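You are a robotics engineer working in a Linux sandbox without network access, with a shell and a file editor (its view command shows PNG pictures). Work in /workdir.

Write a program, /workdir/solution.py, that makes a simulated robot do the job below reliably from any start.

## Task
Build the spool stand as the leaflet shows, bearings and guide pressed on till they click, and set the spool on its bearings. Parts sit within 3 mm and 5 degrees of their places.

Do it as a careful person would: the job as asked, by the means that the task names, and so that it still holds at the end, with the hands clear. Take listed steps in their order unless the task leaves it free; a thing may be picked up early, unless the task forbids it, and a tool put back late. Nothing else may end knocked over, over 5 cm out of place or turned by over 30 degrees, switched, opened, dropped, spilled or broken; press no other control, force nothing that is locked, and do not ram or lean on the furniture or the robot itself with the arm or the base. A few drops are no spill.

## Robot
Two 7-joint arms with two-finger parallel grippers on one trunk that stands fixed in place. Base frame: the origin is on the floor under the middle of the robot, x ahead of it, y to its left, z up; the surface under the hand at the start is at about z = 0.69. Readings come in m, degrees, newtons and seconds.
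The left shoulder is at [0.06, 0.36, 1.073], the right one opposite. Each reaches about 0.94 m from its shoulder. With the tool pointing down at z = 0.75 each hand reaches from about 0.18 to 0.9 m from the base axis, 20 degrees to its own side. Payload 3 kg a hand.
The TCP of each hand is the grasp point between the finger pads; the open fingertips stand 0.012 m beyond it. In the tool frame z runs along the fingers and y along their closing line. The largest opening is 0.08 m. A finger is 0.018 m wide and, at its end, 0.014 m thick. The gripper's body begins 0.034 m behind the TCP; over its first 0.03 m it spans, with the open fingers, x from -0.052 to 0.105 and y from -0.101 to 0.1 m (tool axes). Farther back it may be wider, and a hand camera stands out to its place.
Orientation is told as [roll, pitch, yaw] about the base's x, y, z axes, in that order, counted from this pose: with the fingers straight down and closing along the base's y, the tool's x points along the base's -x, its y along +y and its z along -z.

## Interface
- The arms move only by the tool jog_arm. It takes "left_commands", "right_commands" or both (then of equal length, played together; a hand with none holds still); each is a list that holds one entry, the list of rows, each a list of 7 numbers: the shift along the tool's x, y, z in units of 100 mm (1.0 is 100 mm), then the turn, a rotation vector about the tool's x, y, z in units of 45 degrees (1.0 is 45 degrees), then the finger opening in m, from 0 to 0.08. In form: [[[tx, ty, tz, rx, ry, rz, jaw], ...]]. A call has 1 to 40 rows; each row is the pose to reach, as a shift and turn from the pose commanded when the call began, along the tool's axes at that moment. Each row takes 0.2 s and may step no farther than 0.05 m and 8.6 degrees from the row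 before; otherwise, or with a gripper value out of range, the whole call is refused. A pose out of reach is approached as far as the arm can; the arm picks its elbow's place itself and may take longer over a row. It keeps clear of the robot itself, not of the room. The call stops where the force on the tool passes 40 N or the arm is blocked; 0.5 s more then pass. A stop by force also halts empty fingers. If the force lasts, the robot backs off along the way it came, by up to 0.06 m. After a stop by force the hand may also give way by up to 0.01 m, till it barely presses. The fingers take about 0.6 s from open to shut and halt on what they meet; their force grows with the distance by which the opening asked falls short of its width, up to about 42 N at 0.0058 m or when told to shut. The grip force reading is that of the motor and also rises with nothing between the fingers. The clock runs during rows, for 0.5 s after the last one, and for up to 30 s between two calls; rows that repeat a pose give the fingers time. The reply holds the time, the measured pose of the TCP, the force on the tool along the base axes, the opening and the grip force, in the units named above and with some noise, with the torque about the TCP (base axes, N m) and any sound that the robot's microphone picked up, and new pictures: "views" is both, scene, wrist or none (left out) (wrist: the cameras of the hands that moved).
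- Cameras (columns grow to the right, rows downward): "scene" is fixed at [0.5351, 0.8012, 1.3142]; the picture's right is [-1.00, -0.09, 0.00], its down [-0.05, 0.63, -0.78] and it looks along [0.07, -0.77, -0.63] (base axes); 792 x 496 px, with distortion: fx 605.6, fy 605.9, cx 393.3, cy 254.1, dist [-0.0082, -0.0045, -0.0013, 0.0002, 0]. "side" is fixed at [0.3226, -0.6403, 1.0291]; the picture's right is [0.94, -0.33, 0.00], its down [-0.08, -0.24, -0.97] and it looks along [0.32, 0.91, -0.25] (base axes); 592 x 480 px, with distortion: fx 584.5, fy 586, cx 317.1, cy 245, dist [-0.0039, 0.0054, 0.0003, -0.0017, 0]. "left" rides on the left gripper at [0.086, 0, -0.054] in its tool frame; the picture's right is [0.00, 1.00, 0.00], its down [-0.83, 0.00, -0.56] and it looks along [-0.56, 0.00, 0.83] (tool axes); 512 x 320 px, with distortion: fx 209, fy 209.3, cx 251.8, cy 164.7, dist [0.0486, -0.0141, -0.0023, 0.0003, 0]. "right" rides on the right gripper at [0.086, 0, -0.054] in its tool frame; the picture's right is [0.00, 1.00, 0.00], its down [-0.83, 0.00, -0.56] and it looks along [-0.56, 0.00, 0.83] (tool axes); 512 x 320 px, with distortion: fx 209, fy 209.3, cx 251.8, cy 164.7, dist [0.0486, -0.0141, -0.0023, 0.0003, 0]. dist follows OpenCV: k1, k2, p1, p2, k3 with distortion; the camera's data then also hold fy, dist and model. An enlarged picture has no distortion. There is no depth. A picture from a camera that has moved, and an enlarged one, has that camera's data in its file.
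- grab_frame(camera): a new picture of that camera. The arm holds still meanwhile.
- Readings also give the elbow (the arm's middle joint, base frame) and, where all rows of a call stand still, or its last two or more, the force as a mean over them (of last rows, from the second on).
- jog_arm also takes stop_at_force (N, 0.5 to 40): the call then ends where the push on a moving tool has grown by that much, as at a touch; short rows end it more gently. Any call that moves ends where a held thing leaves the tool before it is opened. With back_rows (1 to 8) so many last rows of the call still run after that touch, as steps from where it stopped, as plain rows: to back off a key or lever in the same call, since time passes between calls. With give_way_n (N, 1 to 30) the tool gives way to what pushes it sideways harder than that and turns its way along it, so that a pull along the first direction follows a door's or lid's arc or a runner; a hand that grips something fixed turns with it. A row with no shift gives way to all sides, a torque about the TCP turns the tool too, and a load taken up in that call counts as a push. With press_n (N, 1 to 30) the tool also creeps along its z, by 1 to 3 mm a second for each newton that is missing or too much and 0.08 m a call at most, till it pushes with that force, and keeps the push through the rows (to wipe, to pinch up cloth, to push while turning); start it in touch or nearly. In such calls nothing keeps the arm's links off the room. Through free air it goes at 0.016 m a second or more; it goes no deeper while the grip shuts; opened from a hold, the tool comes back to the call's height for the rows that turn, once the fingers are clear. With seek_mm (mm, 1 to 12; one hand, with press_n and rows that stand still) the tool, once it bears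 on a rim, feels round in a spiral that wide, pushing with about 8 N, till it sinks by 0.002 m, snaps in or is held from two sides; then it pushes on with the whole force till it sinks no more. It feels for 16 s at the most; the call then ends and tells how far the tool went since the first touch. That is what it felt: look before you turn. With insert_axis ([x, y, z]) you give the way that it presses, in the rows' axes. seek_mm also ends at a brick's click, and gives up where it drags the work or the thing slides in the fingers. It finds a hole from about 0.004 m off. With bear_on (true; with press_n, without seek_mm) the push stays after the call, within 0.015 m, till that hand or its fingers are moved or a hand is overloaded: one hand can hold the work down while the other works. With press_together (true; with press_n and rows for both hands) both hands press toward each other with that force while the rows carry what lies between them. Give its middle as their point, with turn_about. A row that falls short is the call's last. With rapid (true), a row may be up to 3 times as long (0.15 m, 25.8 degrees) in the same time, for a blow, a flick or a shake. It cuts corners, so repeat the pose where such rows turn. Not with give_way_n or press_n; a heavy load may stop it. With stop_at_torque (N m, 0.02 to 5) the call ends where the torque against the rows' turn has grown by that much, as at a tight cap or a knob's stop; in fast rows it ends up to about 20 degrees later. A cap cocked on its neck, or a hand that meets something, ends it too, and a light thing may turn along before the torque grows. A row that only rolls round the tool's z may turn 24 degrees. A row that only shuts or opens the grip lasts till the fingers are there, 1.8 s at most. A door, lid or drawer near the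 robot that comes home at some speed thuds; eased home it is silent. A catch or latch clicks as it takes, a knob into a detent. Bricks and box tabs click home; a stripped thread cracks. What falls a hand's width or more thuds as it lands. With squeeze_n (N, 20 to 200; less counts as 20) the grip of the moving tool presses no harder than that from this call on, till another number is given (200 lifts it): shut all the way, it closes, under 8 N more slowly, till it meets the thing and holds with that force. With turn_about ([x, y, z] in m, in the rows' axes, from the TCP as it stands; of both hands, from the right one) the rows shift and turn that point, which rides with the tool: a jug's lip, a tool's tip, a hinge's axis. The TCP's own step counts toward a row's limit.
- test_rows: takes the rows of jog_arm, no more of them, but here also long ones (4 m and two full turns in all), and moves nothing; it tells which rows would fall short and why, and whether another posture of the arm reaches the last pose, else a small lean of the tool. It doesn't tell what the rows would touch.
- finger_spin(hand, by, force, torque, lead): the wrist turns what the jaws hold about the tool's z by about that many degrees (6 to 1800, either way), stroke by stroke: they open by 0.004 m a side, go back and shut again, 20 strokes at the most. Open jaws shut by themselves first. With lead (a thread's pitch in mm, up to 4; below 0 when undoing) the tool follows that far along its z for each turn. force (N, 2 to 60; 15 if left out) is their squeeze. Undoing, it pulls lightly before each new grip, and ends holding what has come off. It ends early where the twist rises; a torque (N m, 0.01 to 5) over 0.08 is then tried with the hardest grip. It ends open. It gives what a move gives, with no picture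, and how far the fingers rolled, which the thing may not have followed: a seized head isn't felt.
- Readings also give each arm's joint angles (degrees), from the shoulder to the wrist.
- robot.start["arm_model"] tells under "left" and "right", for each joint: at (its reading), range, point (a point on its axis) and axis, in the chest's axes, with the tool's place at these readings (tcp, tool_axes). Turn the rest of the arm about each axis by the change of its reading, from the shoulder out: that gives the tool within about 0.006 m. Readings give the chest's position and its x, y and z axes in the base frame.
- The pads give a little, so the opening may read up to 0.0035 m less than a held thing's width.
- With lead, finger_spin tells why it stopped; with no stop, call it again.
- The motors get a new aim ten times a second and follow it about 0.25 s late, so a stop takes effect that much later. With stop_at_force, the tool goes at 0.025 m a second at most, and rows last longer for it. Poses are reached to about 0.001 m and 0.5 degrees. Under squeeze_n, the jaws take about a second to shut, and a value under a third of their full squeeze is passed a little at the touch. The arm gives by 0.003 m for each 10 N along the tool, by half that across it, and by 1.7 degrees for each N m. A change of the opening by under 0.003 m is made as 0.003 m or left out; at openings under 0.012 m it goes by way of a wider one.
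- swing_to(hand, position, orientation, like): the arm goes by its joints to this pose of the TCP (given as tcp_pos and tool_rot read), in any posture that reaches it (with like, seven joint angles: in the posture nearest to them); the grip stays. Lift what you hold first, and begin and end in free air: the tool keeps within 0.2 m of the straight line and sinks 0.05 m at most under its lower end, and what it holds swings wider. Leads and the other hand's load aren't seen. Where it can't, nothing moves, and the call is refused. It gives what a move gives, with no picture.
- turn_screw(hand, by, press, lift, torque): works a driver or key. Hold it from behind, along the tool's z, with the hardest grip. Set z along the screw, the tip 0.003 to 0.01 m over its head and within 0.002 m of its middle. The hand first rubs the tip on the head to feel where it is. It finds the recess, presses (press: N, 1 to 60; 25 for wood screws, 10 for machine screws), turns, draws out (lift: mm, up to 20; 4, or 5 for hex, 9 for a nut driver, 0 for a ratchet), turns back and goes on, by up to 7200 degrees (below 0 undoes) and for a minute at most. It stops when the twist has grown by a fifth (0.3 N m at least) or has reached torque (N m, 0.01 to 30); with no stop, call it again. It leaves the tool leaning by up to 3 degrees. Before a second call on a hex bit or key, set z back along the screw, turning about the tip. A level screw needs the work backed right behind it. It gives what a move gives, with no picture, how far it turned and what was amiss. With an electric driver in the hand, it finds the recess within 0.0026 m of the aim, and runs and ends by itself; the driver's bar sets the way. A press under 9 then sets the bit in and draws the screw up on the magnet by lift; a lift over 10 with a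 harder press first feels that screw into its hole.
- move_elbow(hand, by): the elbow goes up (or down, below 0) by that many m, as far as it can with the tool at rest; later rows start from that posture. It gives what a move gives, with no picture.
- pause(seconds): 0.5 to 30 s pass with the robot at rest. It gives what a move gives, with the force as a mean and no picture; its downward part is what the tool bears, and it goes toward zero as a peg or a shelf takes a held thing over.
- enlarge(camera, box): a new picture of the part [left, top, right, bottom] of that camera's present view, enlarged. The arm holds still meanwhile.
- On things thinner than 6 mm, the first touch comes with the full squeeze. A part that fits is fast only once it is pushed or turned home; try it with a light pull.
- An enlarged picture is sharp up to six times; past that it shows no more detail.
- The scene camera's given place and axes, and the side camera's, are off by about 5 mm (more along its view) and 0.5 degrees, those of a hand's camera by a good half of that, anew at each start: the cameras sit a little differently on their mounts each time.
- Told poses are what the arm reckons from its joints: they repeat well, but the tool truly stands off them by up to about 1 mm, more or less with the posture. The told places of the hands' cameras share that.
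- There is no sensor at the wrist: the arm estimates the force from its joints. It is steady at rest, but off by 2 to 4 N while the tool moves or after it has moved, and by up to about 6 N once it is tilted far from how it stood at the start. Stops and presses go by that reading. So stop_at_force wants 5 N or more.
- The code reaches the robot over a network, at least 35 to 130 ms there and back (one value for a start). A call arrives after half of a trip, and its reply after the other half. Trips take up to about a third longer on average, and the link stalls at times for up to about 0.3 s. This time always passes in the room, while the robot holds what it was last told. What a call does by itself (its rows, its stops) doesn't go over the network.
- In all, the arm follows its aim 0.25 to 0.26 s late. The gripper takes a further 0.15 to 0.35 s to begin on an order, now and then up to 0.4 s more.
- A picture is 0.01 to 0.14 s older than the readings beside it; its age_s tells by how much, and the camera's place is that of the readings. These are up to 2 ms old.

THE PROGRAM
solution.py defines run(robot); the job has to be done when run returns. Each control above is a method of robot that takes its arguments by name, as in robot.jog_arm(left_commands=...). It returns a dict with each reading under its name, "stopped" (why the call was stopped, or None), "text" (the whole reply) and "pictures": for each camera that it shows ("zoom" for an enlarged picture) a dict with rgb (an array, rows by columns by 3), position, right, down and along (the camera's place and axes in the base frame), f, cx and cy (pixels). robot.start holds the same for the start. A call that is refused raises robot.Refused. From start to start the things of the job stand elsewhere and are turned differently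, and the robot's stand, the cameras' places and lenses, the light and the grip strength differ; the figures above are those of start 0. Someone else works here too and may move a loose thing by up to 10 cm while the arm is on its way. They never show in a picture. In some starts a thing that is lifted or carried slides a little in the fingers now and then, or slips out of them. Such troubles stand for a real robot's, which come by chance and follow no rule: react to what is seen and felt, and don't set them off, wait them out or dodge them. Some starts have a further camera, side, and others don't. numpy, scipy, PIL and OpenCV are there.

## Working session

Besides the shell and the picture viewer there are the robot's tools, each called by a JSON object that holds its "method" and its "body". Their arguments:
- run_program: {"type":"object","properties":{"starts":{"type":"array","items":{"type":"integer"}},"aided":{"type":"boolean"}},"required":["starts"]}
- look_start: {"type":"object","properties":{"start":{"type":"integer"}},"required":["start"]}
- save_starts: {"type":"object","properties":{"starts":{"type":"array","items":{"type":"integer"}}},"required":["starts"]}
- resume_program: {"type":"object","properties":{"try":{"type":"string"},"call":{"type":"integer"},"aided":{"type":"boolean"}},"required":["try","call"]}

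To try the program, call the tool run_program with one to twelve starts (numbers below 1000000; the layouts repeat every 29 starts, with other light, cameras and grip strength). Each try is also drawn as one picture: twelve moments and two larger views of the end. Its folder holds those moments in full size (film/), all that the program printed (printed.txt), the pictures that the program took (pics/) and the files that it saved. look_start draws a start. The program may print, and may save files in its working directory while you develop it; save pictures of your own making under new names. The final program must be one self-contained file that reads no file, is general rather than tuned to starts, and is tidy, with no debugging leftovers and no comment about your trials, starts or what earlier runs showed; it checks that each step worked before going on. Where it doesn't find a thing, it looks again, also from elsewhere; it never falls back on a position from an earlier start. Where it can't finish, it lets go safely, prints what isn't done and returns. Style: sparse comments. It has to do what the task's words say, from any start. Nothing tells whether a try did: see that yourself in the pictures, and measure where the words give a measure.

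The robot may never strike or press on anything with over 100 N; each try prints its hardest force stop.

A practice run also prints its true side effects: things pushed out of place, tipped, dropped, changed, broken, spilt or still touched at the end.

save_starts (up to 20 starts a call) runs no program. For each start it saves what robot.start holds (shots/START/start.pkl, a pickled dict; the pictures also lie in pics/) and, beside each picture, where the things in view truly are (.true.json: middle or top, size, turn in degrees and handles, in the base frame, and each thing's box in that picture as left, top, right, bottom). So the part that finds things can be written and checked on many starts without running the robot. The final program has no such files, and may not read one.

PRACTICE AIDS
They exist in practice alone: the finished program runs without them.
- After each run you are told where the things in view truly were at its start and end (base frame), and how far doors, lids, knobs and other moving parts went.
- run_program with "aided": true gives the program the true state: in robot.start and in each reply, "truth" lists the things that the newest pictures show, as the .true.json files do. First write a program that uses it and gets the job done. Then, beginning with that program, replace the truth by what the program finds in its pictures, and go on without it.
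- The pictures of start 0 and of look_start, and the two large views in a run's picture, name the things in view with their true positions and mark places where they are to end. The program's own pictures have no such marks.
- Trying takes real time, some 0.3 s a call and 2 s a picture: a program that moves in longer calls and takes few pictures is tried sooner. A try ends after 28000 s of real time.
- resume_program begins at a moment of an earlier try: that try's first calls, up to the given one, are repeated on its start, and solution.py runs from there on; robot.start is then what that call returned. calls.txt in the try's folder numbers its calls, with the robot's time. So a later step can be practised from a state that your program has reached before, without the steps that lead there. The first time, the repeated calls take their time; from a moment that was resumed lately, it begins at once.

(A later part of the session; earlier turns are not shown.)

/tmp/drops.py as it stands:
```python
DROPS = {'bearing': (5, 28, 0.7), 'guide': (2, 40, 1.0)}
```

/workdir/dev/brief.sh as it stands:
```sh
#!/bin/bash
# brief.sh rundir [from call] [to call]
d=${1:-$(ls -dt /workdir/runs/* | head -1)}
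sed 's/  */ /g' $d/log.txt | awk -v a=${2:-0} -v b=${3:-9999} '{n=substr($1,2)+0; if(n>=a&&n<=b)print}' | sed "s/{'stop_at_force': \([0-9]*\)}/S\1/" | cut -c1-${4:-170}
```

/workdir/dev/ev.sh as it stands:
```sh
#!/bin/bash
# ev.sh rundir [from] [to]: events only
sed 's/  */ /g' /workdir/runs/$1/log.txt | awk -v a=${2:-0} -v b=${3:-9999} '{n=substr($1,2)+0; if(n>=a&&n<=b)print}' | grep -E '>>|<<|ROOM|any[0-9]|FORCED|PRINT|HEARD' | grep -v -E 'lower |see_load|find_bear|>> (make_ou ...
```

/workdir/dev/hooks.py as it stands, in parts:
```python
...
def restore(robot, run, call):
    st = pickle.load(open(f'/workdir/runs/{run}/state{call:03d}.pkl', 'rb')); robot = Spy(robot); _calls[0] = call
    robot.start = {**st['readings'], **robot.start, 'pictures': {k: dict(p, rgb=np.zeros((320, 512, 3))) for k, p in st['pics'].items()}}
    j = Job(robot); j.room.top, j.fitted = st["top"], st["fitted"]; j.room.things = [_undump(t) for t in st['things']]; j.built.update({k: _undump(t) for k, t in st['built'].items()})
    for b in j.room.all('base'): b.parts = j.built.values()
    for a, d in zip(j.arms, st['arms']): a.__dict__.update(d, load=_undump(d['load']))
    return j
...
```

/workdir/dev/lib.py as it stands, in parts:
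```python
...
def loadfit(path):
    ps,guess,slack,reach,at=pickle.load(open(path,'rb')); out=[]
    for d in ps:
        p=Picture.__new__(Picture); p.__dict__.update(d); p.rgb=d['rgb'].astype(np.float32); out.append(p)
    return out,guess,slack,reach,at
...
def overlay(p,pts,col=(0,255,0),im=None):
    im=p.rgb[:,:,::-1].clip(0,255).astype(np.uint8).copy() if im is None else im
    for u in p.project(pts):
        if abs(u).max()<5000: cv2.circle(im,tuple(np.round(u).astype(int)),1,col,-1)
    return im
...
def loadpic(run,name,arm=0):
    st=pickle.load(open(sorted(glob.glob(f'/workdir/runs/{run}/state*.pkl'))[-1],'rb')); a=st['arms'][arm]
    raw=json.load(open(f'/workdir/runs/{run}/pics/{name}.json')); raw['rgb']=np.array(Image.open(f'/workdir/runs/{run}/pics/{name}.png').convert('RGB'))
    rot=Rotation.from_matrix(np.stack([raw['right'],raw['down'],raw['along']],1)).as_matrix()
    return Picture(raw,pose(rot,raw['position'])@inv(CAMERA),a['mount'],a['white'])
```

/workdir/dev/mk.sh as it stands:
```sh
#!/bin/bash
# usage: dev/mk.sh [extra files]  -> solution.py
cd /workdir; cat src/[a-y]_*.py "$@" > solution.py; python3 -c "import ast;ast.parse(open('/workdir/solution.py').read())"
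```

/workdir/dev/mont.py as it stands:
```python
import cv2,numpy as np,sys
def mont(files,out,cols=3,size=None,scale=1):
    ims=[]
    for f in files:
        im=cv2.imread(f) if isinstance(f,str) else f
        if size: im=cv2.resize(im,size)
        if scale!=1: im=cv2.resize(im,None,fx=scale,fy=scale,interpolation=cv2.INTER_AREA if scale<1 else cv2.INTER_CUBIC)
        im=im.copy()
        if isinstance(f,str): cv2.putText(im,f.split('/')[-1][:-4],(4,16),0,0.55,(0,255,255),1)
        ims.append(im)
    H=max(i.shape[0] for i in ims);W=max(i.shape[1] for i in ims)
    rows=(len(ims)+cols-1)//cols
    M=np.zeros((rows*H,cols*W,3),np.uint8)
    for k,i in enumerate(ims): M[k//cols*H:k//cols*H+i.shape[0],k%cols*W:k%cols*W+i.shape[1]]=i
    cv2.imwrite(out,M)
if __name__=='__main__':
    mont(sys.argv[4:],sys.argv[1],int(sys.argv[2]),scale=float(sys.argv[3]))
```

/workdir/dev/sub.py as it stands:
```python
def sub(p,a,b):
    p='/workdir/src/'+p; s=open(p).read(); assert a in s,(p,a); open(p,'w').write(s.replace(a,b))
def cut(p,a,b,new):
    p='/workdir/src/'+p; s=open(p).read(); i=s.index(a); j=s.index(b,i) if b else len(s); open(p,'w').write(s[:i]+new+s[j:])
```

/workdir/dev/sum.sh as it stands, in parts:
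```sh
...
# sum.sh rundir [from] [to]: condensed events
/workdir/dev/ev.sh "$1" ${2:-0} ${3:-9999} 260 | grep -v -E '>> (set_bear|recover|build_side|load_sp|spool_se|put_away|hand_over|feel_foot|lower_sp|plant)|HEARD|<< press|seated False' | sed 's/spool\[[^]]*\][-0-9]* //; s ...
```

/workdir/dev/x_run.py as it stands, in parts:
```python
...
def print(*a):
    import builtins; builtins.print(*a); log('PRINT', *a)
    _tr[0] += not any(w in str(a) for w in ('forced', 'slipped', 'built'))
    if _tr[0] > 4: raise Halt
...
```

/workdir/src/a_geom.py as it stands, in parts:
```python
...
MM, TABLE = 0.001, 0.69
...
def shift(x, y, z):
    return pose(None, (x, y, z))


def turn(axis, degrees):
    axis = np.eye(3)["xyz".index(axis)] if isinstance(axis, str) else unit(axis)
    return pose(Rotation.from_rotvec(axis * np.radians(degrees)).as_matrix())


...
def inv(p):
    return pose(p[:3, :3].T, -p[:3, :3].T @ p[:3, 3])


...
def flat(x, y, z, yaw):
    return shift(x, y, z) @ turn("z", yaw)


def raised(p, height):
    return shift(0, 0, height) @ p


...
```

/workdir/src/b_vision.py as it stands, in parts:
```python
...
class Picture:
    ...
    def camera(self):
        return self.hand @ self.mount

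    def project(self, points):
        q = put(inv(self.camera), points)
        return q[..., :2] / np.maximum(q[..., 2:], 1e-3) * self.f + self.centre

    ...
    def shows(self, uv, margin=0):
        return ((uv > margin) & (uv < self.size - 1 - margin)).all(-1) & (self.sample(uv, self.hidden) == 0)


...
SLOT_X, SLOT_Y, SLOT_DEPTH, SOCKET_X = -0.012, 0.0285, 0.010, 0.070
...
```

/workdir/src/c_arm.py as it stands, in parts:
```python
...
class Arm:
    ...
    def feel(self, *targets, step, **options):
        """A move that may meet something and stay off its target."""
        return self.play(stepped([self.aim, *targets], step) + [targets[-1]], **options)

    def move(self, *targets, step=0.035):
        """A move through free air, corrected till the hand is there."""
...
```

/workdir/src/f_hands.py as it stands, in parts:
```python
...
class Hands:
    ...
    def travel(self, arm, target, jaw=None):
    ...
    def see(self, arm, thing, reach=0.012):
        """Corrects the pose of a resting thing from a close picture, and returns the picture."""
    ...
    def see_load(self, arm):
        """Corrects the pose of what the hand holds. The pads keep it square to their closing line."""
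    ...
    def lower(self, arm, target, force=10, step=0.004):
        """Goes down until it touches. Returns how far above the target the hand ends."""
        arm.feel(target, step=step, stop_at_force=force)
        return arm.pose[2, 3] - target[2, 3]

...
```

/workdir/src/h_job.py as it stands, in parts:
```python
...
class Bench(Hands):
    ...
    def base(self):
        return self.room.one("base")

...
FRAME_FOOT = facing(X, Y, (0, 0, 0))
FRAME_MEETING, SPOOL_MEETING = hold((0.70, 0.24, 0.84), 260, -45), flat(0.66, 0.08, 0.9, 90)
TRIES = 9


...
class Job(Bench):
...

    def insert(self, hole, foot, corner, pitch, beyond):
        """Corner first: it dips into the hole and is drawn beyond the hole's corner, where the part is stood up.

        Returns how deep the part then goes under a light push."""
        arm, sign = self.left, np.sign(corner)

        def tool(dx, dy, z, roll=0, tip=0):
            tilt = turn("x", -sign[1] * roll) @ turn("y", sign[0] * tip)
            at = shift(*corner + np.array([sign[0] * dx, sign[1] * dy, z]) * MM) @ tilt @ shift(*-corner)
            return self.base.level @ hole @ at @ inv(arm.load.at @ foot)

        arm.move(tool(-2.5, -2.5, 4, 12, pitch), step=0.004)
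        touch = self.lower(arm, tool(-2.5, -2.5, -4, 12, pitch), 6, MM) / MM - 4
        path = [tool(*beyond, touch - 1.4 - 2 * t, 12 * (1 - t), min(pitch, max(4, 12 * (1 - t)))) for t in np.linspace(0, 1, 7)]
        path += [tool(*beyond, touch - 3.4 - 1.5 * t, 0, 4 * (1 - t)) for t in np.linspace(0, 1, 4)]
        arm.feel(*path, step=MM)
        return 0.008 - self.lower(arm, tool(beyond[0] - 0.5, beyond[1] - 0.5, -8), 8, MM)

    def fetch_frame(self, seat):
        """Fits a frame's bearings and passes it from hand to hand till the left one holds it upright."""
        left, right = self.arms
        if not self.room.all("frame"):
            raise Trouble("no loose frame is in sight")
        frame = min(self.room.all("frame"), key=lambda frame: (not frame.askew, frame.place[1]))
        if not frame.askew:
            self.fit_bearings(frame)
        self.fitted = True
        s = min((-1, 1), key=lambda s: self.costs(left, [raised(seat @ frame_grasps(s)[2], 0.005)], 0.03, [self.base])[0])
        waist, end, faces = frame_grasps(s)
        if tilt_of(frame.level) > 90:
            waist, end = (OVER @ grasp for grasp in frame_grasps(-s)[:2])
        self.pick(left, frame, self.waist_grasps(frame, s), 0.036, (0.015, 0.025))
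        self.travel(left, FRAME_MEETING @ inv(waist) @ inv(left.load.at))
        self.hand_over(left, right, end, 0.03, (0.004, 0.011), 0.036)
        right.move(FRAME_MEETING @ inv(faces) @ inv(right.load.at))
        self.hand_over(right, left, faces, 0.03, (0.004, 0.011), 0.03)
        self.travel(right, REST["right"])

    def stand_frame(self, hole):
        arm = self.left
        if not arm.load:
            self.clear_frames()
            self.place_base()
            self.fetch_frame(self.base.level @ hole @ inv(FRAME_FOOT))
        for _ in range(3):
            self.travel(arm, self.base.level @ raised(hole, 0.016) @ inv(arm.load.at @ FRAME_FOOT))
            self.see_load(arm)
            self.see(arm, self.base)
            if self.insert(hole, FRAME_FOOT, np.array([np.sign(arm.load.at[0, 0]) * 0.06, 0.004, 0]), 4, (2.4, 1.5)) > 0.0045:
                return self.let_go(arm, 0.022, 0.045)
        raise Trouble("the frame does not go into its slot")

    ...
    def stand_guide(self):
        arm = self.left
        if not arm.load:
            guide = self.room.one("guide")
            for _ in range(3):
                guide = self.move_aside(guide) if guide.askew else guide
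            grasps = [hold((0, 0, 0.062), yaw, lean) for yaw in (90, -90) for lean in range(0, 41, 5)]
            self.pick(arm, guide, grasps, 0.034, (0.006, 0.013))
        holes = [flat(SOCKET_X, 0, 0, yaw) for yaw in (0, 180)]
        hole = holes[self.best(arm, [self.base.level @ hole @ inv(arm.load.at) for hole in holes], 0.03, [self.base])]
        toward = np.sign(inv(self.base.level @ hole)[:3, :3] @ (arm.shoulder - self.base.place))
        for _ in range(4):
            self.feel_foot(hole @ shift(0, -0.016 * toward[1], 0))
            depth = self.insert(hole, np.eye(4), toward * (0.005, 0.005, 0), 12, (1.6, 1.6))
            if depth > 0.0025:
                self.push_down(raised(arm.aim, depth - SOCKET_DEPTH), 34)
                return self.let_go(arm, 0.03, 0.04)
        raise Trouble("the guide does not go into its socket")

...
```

```bash
cd /workdir/dev; cat > /tmp/e.py <<'E'
import sys; sys.path.insert(0,'/workdir/dev')
from sub import *
cut('h_job.py','    def insert(self','    def fetch_frame','''    def insert(self, hole, foot, corner, pitch, moves):
        """Corner first: it dips into the hole till it touches; then the moves draw it against the walls and stand it up.

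        A move gives mm beyond the hole's corner, mm below the touch, roll and pitch. Returns how deep the part then goes."""
        arm, sign = self.left, np.sign(corner)

        def tool(dx, dy, depth, roll=0, tip=0):
            tilt = turn("x", -sign[1] * roll) @ turn("y", sign[0] * tip)
            at = shift(*corner + np.array([sign[0] * dx, sign[1] * dy, -depth]) * MM) @ tilt @ shift(*-corner)
            return self.base.level @ hole @ at @ inv(arm.load.at @ foot)

        arm.move(tool(-2.5, -2.5, -4, 12, pitch), step=0.004)
        touch = 4 - self.lower(arm, tool(-2.5, -2.5, 4, 12, pitch), 6, MM) / MM
        way = [np.linspace(a, b, 5)[1:] for a, b in zip([(-2.5, -2.5, 0, 12, pitch), *moves], moves)]
        arm.feel(*(tool(*move + (0, 0, touch, 0, 0)) for move in np.concatenate(way)), step=MM)
        return 0.008 - self.lower(arm, tool(moves[-1][0] - 0.5, moves[-1][1] - 0.5, 8), 8, MM)

''')
sub('h_job.py','''            if self.insert(hole, FRAME_FOOT, np.array([np.sign(arm.load.at[0, 0]) * 0.06, 0.004, 0]), 4, (2.4, 1.5)) > 0.0045:''',
'''            if self.insert(hole, FRAME_FOOT, np.array([np.sign(arm.load.at[0, 0]) * 0.06, 0.004, 0]), 5, INTO_SLOT) > 0.0045:''')
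sub('h_job.py','12, (1.6, 1.6))','12, INTO_SOCKET)')
sub('h_job.py','TRIES = 9\n','''INTO_SLOT = ((-2.5, 1, 1.4, 12, 5), (-2.5, 1, 2.4, 6, 5), (-2.5, 1, 3.4, 0, 5), (-2.5, -2, 3.8, 0, 5), (-2.5, 0.5, 4, 0, 5),
             (2.4, 0.5, 4, 0, 4), (2.4, 0.5, 5, 0, 0))
INTO_SOCKET = ((1.6, 1.6, 1.4, 12, 12), (1.6, 1.6, 2.4, 6, 6), (1.6, 1.6, 3.4, 0, 4), (1.6, 1.6, 4.9, 0, 0))
TRIES = 9
''')
E
python /tmp/e.py; cat > x_rep.py <<'E'
def run(robot):
    j = restore(robot, RES[0], RES[1]); arm = j.left; side = RES[2]; hole = flat(SLOT_X, side * SLOT_Y, 0, 90 - 90 * side); out = []
    for k in range(RES[3]):
        j.travel(arm, j.base.level @ raised(hole, 0.016) @ inv(arm.load.at @ FRAME_FOOT))
        j.see_load(arm); j.see(arm, j.base)
        keep = j.base.at; e = np.random.default_rng(k).uniform(-1, 1, 3) * (k > 1); j.base.at = keep @ flat(e[0] * MM, e[1] * MM, 0, e[2] * 0.4)
        d = j.insert(hole, FRAME_FOOT, np.array([np.sign(arm.load.at[0, 0]) * 0.06, 0.004, 0]), 5, INTO_SLOT); j.base.at = keep
        out.append(f'{np.round(e,1)}:{d*1000:.1f}'); arm.feel(raised(arm.aim, 0.02), step=0.003)
    __import__('builtins').print(*out)
E
cd ..; echo "RES=('033_start14',421,1,10)" > /tmp/drops.py; dev/mk.sh dev/hooks.py /tmp/drops.py dev/x_rep.py
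```

```text
(no output)
```

{"method": "resume_program", "body": {"try": "033_start14", "call": 421, "aided": true}}

```text
start 14: the program ran to its end; ended at 1089 s after 81 calls; force stops 0; side effects: sp frame0 is still touched; picture: runs/034_start14/film.png
truly, at the start (base frame, m): stand base middle [0.743, -0.065, 0.698], turned -143.0 degrees; side frame middle [0.575, 0.138, 0.699], turned -79.0 degrees; side frame middle [0.809, 0.136, 0.699], turned -127.0 degrees; sample spool middle [0.776, -0.228, 0.766], turned -16.0 degrees; ball bearing middle [0.592, -0.001, 0.705], turned -95.0 degrees; ball bearing middle [0.588, -0.053, 0.705], turned -95.0 degrees; ball bearing middle [0.584, -0.106, 0.705], turned -95.0 degrees; ball bearing middle [0.58, -0.159, 0.705], turned -95.0 degrees; filament guide middle [0.575, -0.212, 0.733], turned -95.0 degrees; peg board middle [0.584, -0.106, 0.699], turned -95.0 degrees; spool cradle middle [0.776, -0.228, 0.698], turned -16.0 degrees
truly, at the end (base frame, m): stand base middle [0.715, 0.165, 0.698], turned -135.0 degrees; side frame middle [0.74, 0.156, 0.745], turned -135.0 degrees; side frame middle [0.61, 0.63, 0.699], turned -60.0 degrees; sample spool middle [0.776, -0.228, 0.766], turned -16.0 degrees; ball bearing middle [0.594, 0.025, 0.697], turned -94.0 degrees; ball bearing middle [0.832, 0.191, 0.693], turned -49.0 degrees; ball bearing middle [0.707, 0.129, 0.745], turned 45.0 degrees; ball bearing middle [0.58, -0.159, 0.705], turned -95.0 degrees; filament guide middle [0.575, -0.212, 0.733], turned -95.0 degrees; leaflet middle [1.003, 0.013, 0.823], turned -93.0 degrees; peg board middle [0.584, -0.106, 0.699], turned -95.0 degrees; spool cradle middle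 [0.776, -0.228, 0.698], turned -16.0 degrees
truly, parts that move: spare teaching panel stop button slides from 0 (shut) to 5 (open) mm: 0 at the start, 0 to 0 on the way, 0 at the end
[ 0. -0. -0.]:6.8 [ 0.  0. -0.]:7.1 [-0.5 -0.4  0.6]:6.0 [-0.8 -0.5  0.6]:5.9 [0.9 0.  1. ]:6.9 [0.6 0.6 0. ]:7.3 [ 0.1 -0.3 -0.3]:5.0 [0.3 0.8 0.6]:7.8 [-0.3  1.  -0.4]:7.9 [ 0.7 -0.4  0.2]:7.3
```

```bash
cd /workdir; dev/ev.sh 033_start14 0 420 | grep -E 'gaps|HEARD|press|FORCED|slipped|set_bear' | cut -c1-110; python dev/mont.py /tmp/m.png 3 0.7 runs/033_start14/fit169_0.jpg runs/033_start14/fit170_0.jpg runs/033_start14/fit171_0.jpg
```

```text
[56] << gaps [None, None]
[63] >> set_bearing frame 
[64] FORCED DROP bearing [597.8 70.2 720.9] rpy[ 179.7 -0.3 -122.9]
[108] << gaps [None, None]
[117] >> set_bearing frame 
[118] FORCED DROP bearing [602.1 269.6 721.1] rpy[-177.2 -0.8 114.4]
[147] << gaps [None, None]
[155] >> set_bearing frame 
[157] FORCED DROP bearing [679. 491.2 733.5] rpy[ 179.7 -0.3 -135.3]
[188] << gaps [-0.88, None]
[195] >> set_bearing frame 
[197] FORCED DROP bearing [799.7 240.5 734.8] rpy[-179.2 -1.3 150.9]
[228] << gaps [-0.8, None]
[236] FORCED DROP bearing [814.5 169.5 728.7] rpy[-179.7 0.1 150. ]
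[267] << gaps [-0.66, None]
[274] >> set_bearing frame 
   HEARD  snap | stopped in row 33 (left hand): touch
[286] << press 0.0
[290] << gaps [-0.73, -0.43]
[299] PRINT the first frame: the frame slipped out of the left hand
[332] << gaps [-0.47, -0.37]
   HEARD  thud | stopped in row 22 (left hand): the held thing left the tool; the commanded pose is now the me
[342] PRINT the first frame: the frame slipped out of the left hand
[388] << gaps [0.18, -0.53]
```

View /tmp/m.png

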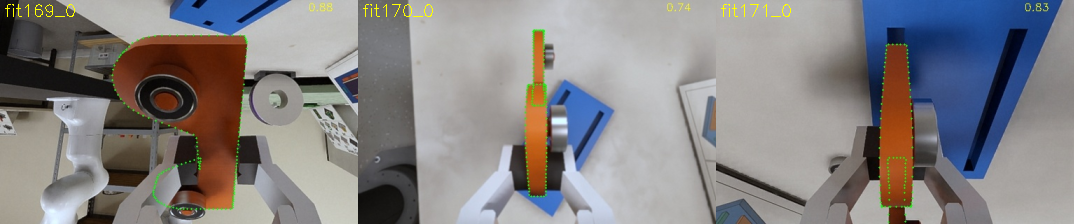

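```bash
cd /workdir; grep -E '^\[(174|216)\] fit' runs/033_start13/log.txt | cut -c1-60; n=$(grep -E '^\[174\] fit' runs/033_start13/log.txt | head -1 | sed 's/.*fit\([0-9]*\) .*/\1/'); m=$(grep -E '^\[(21[0-4])\] any' runs/033_start13/log.txt | tail -1 | sed 's/.*any\([0-9]*\) .*/\1/'); python - <<E
import sys; sys.path.insert(0,'dev')
from lib import *
for f in sorted(glob.glob('runs/033_start13/pics/*_zoom.json')):
    pass
p=loadfit('runs/033_start13/fit%03d.pkl'%$n)[0][0]; cv2.imwrite('/tmp/b0.jpg',overlay(p,np.zeros((1,3))))
# find_bearings views that show the rolled bearing
best=[]
for f in sorted(glob.glob('runs/033_start13/pics/*_zoom.json'))[-40:]:
    q=loadpic('033_start13',os.path.basename(f)[:-5]); uv=q.project(np.array([[0.789,0.225,0.701]]))
    if q.shows(uv,30)[0]: best.append((q.f/np.linalg.norm(q.camera[:3,3]-(0.789,0.225,0.701)),q,uv[0]))
best.sort(key=lambda b:-b[0])
for k in range(2): cv2.imwrite(f'/tmp/b{k+1}.jpg',overlay(best[k][1],np.zeros((1,3))))
E
python dev/mont.py /tmp/m.png 3 0.8 /tmp/b0.jpg /tmp/b1.jpg /tmp/b2.jpg
```

```text
[174] fit83 orange share 0.95 [645.02 389.66 694.26] rpy[  0
[216] fit100 orange share 0.88 [645.15 389.67 694.32] rpy[  
[216] fit101 None share 0.42 [674.26 431.01 711.16] rpy[  0.
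```

View /tmp/m.png

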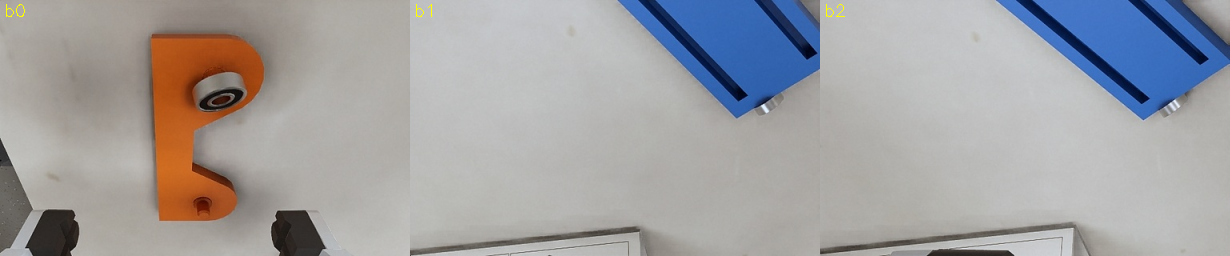

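```bash
cd /workdir; dev/brief.sh runs/033_start15 196 216 190 | grep -v -E 'lower'| cut -c1-190; for r in runs/02[78]* runs/03[23]*; do echo -n "$(basename $r):$(grep -c '>> press.* 34 ' $r/log.txt)/$(grep -c "HEARD.*snap" $r/log.txt) "; done
```

```text
[196] jog l t=457.8 [665.6 -66.9 738.7] [ 0.2 0.4 -80.9] F [ 1.5 1.6 -1.7] w 0.0398 q [ 14 71 -37] 
[197] !! pick the bearing is not where it was
[197] >> pick left bearing 0.04 
[198] jog l t=461.7 [ 659.8 -119.9 738.3] [ 0. 0.4 -81.2] F [-0.5 0.3 -1.4] w 0.0398 q [ 14 57 -35] 
[199] !! pick the bearing is not where it was
[199] >> pick left bearing 0.04 
[200] jog l t=469.7 [ 653.7 -172.3 738.6] [ -0.1 30. 143.9] F [ 1.4 -1.7 -0.5] w 0.0398 q [ 20 72 -135] 
[201] fit76 None share 0.95 [ 656.91 -176.46 709. ] rpy[ 0. 0. -96.] moved [0.07 0.03 0. ] [0. 0. 0.]
[202] jog l t=471.1 [ 655.9 -175.8 730.1] [ -0.1 30. 143.9] F [ 0.9 -0.8 1.1] w 0.0398 q [ 20 70 -135] 
[203] jog l t=473.0 [ 656.3 -175.8 713.5] [ -0.1 30. 143.9] F [ 0.6 -1.3 -0.1] w 0.0398 q [ 20 68 -135] S10 
[204] jog l t=474.6 [ 656.3 -175.9 713.5] [ -0.1 30. 143.9] F [ 0.6 -1.3 0. ] w 0.0211 q [ 20 68 -135] 
[205] jog l t=476.4 [ 656.2 -176.1 738.3] [ -0.1 30. 143.9] F [ 1.8 -1.2 -1.1] w 0.0211 q [ 21 71 -136] 
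[205] >> set_bearing frame 
[206] jog l t=478.1 [ 649.4 -103.8 733.3] [ 1.3 28.6 147.3] F [ 2. -1.6 0.1] w 0.0211 q [ 16 85 -129] 
[207] jog l t=483.6 [653.3 250.1 735.1] [ 5.5 27.1 171.9] F [ 2.6 -0.3 1.3] w 0.0371 q [ -23 114 -109] 
[207] FORCED DROP bearing [653.3 250.1 735.1] rpy[174.5 -27.1 -8.1]
[207] !! set_bearing forced drop of the bearing
[207] !! fit_bearings forced drop of the bearing
[207] !! fetch_frame forced drop of the bearing
[207] !! build_side forced drop of the bearing
[207] PRINT the first frame: forced drop of the bearing
[207] >> recover False
[208] jog l t=485.2 [653.3 250. 735.1] [ 5.5 27.1 171.9] F [ 2.5 -0.4 1.3] w 0.0491 q [ -23 114 -109] 
[209] jog l t=487.1 [627.2 260.3 789.1] [ 5.5 27.2 171.9] F [ 1.5 -0.4 -0.4] w 0.0491 q [ -24 122 -107] 
[209] off [0.7 0.4 1.4] 0.2
[210] jog r t=489.1 [ 420.4 -480.1 1019. ] [0. 0.1 0.2] F [ 0.8 -0.8 -0.7] w 0.0796 q [-13 153 -13] 
[210] >> look_round
[211] jog l t=490.9 [627.4 258.8 901.1] [ 5.6 27.2 172. ] F [ 1.2 -0.8 0.4] w 0.0491 q [-37 111 -58] 
[211] off [ 0.9 -1.1 1.1] 0.1
[212] jog l t=497.9 [566.2 248.2 943.7] [ 25.2 3.9 -72.5] F [ 1.6 -1.1 -1.6] w 0.08 q [-57 110 111] left hand out of reach, approached as far as the arm can: row 30 (row 30: joint 5, 6 at it
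[213] jog l t=498.7 [564.9 247.8 944.3] [ 25.3 3.4 -72. ] F [ 1.3 -1.1 -1.7] w 0.08 q [-57 110 111] left hand out of reach, approached as far as the arm can: row 1 (row 1: joint 5, 6 at its 
[213] off [ 44.9 7.8 -115.7] 76.5
[214] jog l t=499.6 [563.4 248.3 946.5] [ 25.4 2.9 -71. ] F [-0.1 -0.6 -0.4] w 0.08 q [-58 110 112] left hand out of reach, approached as far as the arm can: row 1 (row 1: joint 5, 6 at its 
[214] off [ 43.4 8.3 -113.5] 75.5
[215] jog l t=500.4 [562.4 248.1 948.6] [ 25.4 2.4 -70.5] F [ 3. -0.2 -0.4] w 0.08 q [-58 111 113] left hand out of reach, approached as far as the arm can: row 1 (row 1: joint 5, 6 at its e
[215] off [ 42.4 8.1 -111.4] 74.9
[215] !! look_round the left arm fell short
[215] !! recover the left arm fell short
[215] PRINT the first frame: the left arm fell short
[215] >> recover False
[216] jog l t=501.6 [562.5 248. 948.5] [ 25.4 2.4 -70.5] F [ 3. -0.3 -0.4] w 0.08 q [-58 111 113] 
027_start2:4/5 027_start3:3/3 027_start4:4/5 027_start5:4/5 027_start6:4/4 027_start7:2/2 027_start8:4/5 027_start9:4/5 028_start6:3/3 028_start7:4/5 032_start10:4/5 032_start11:4/4 032_start12:4/4 033_start13:1/1 033_start14:3/3 033_start15:3/3 
```

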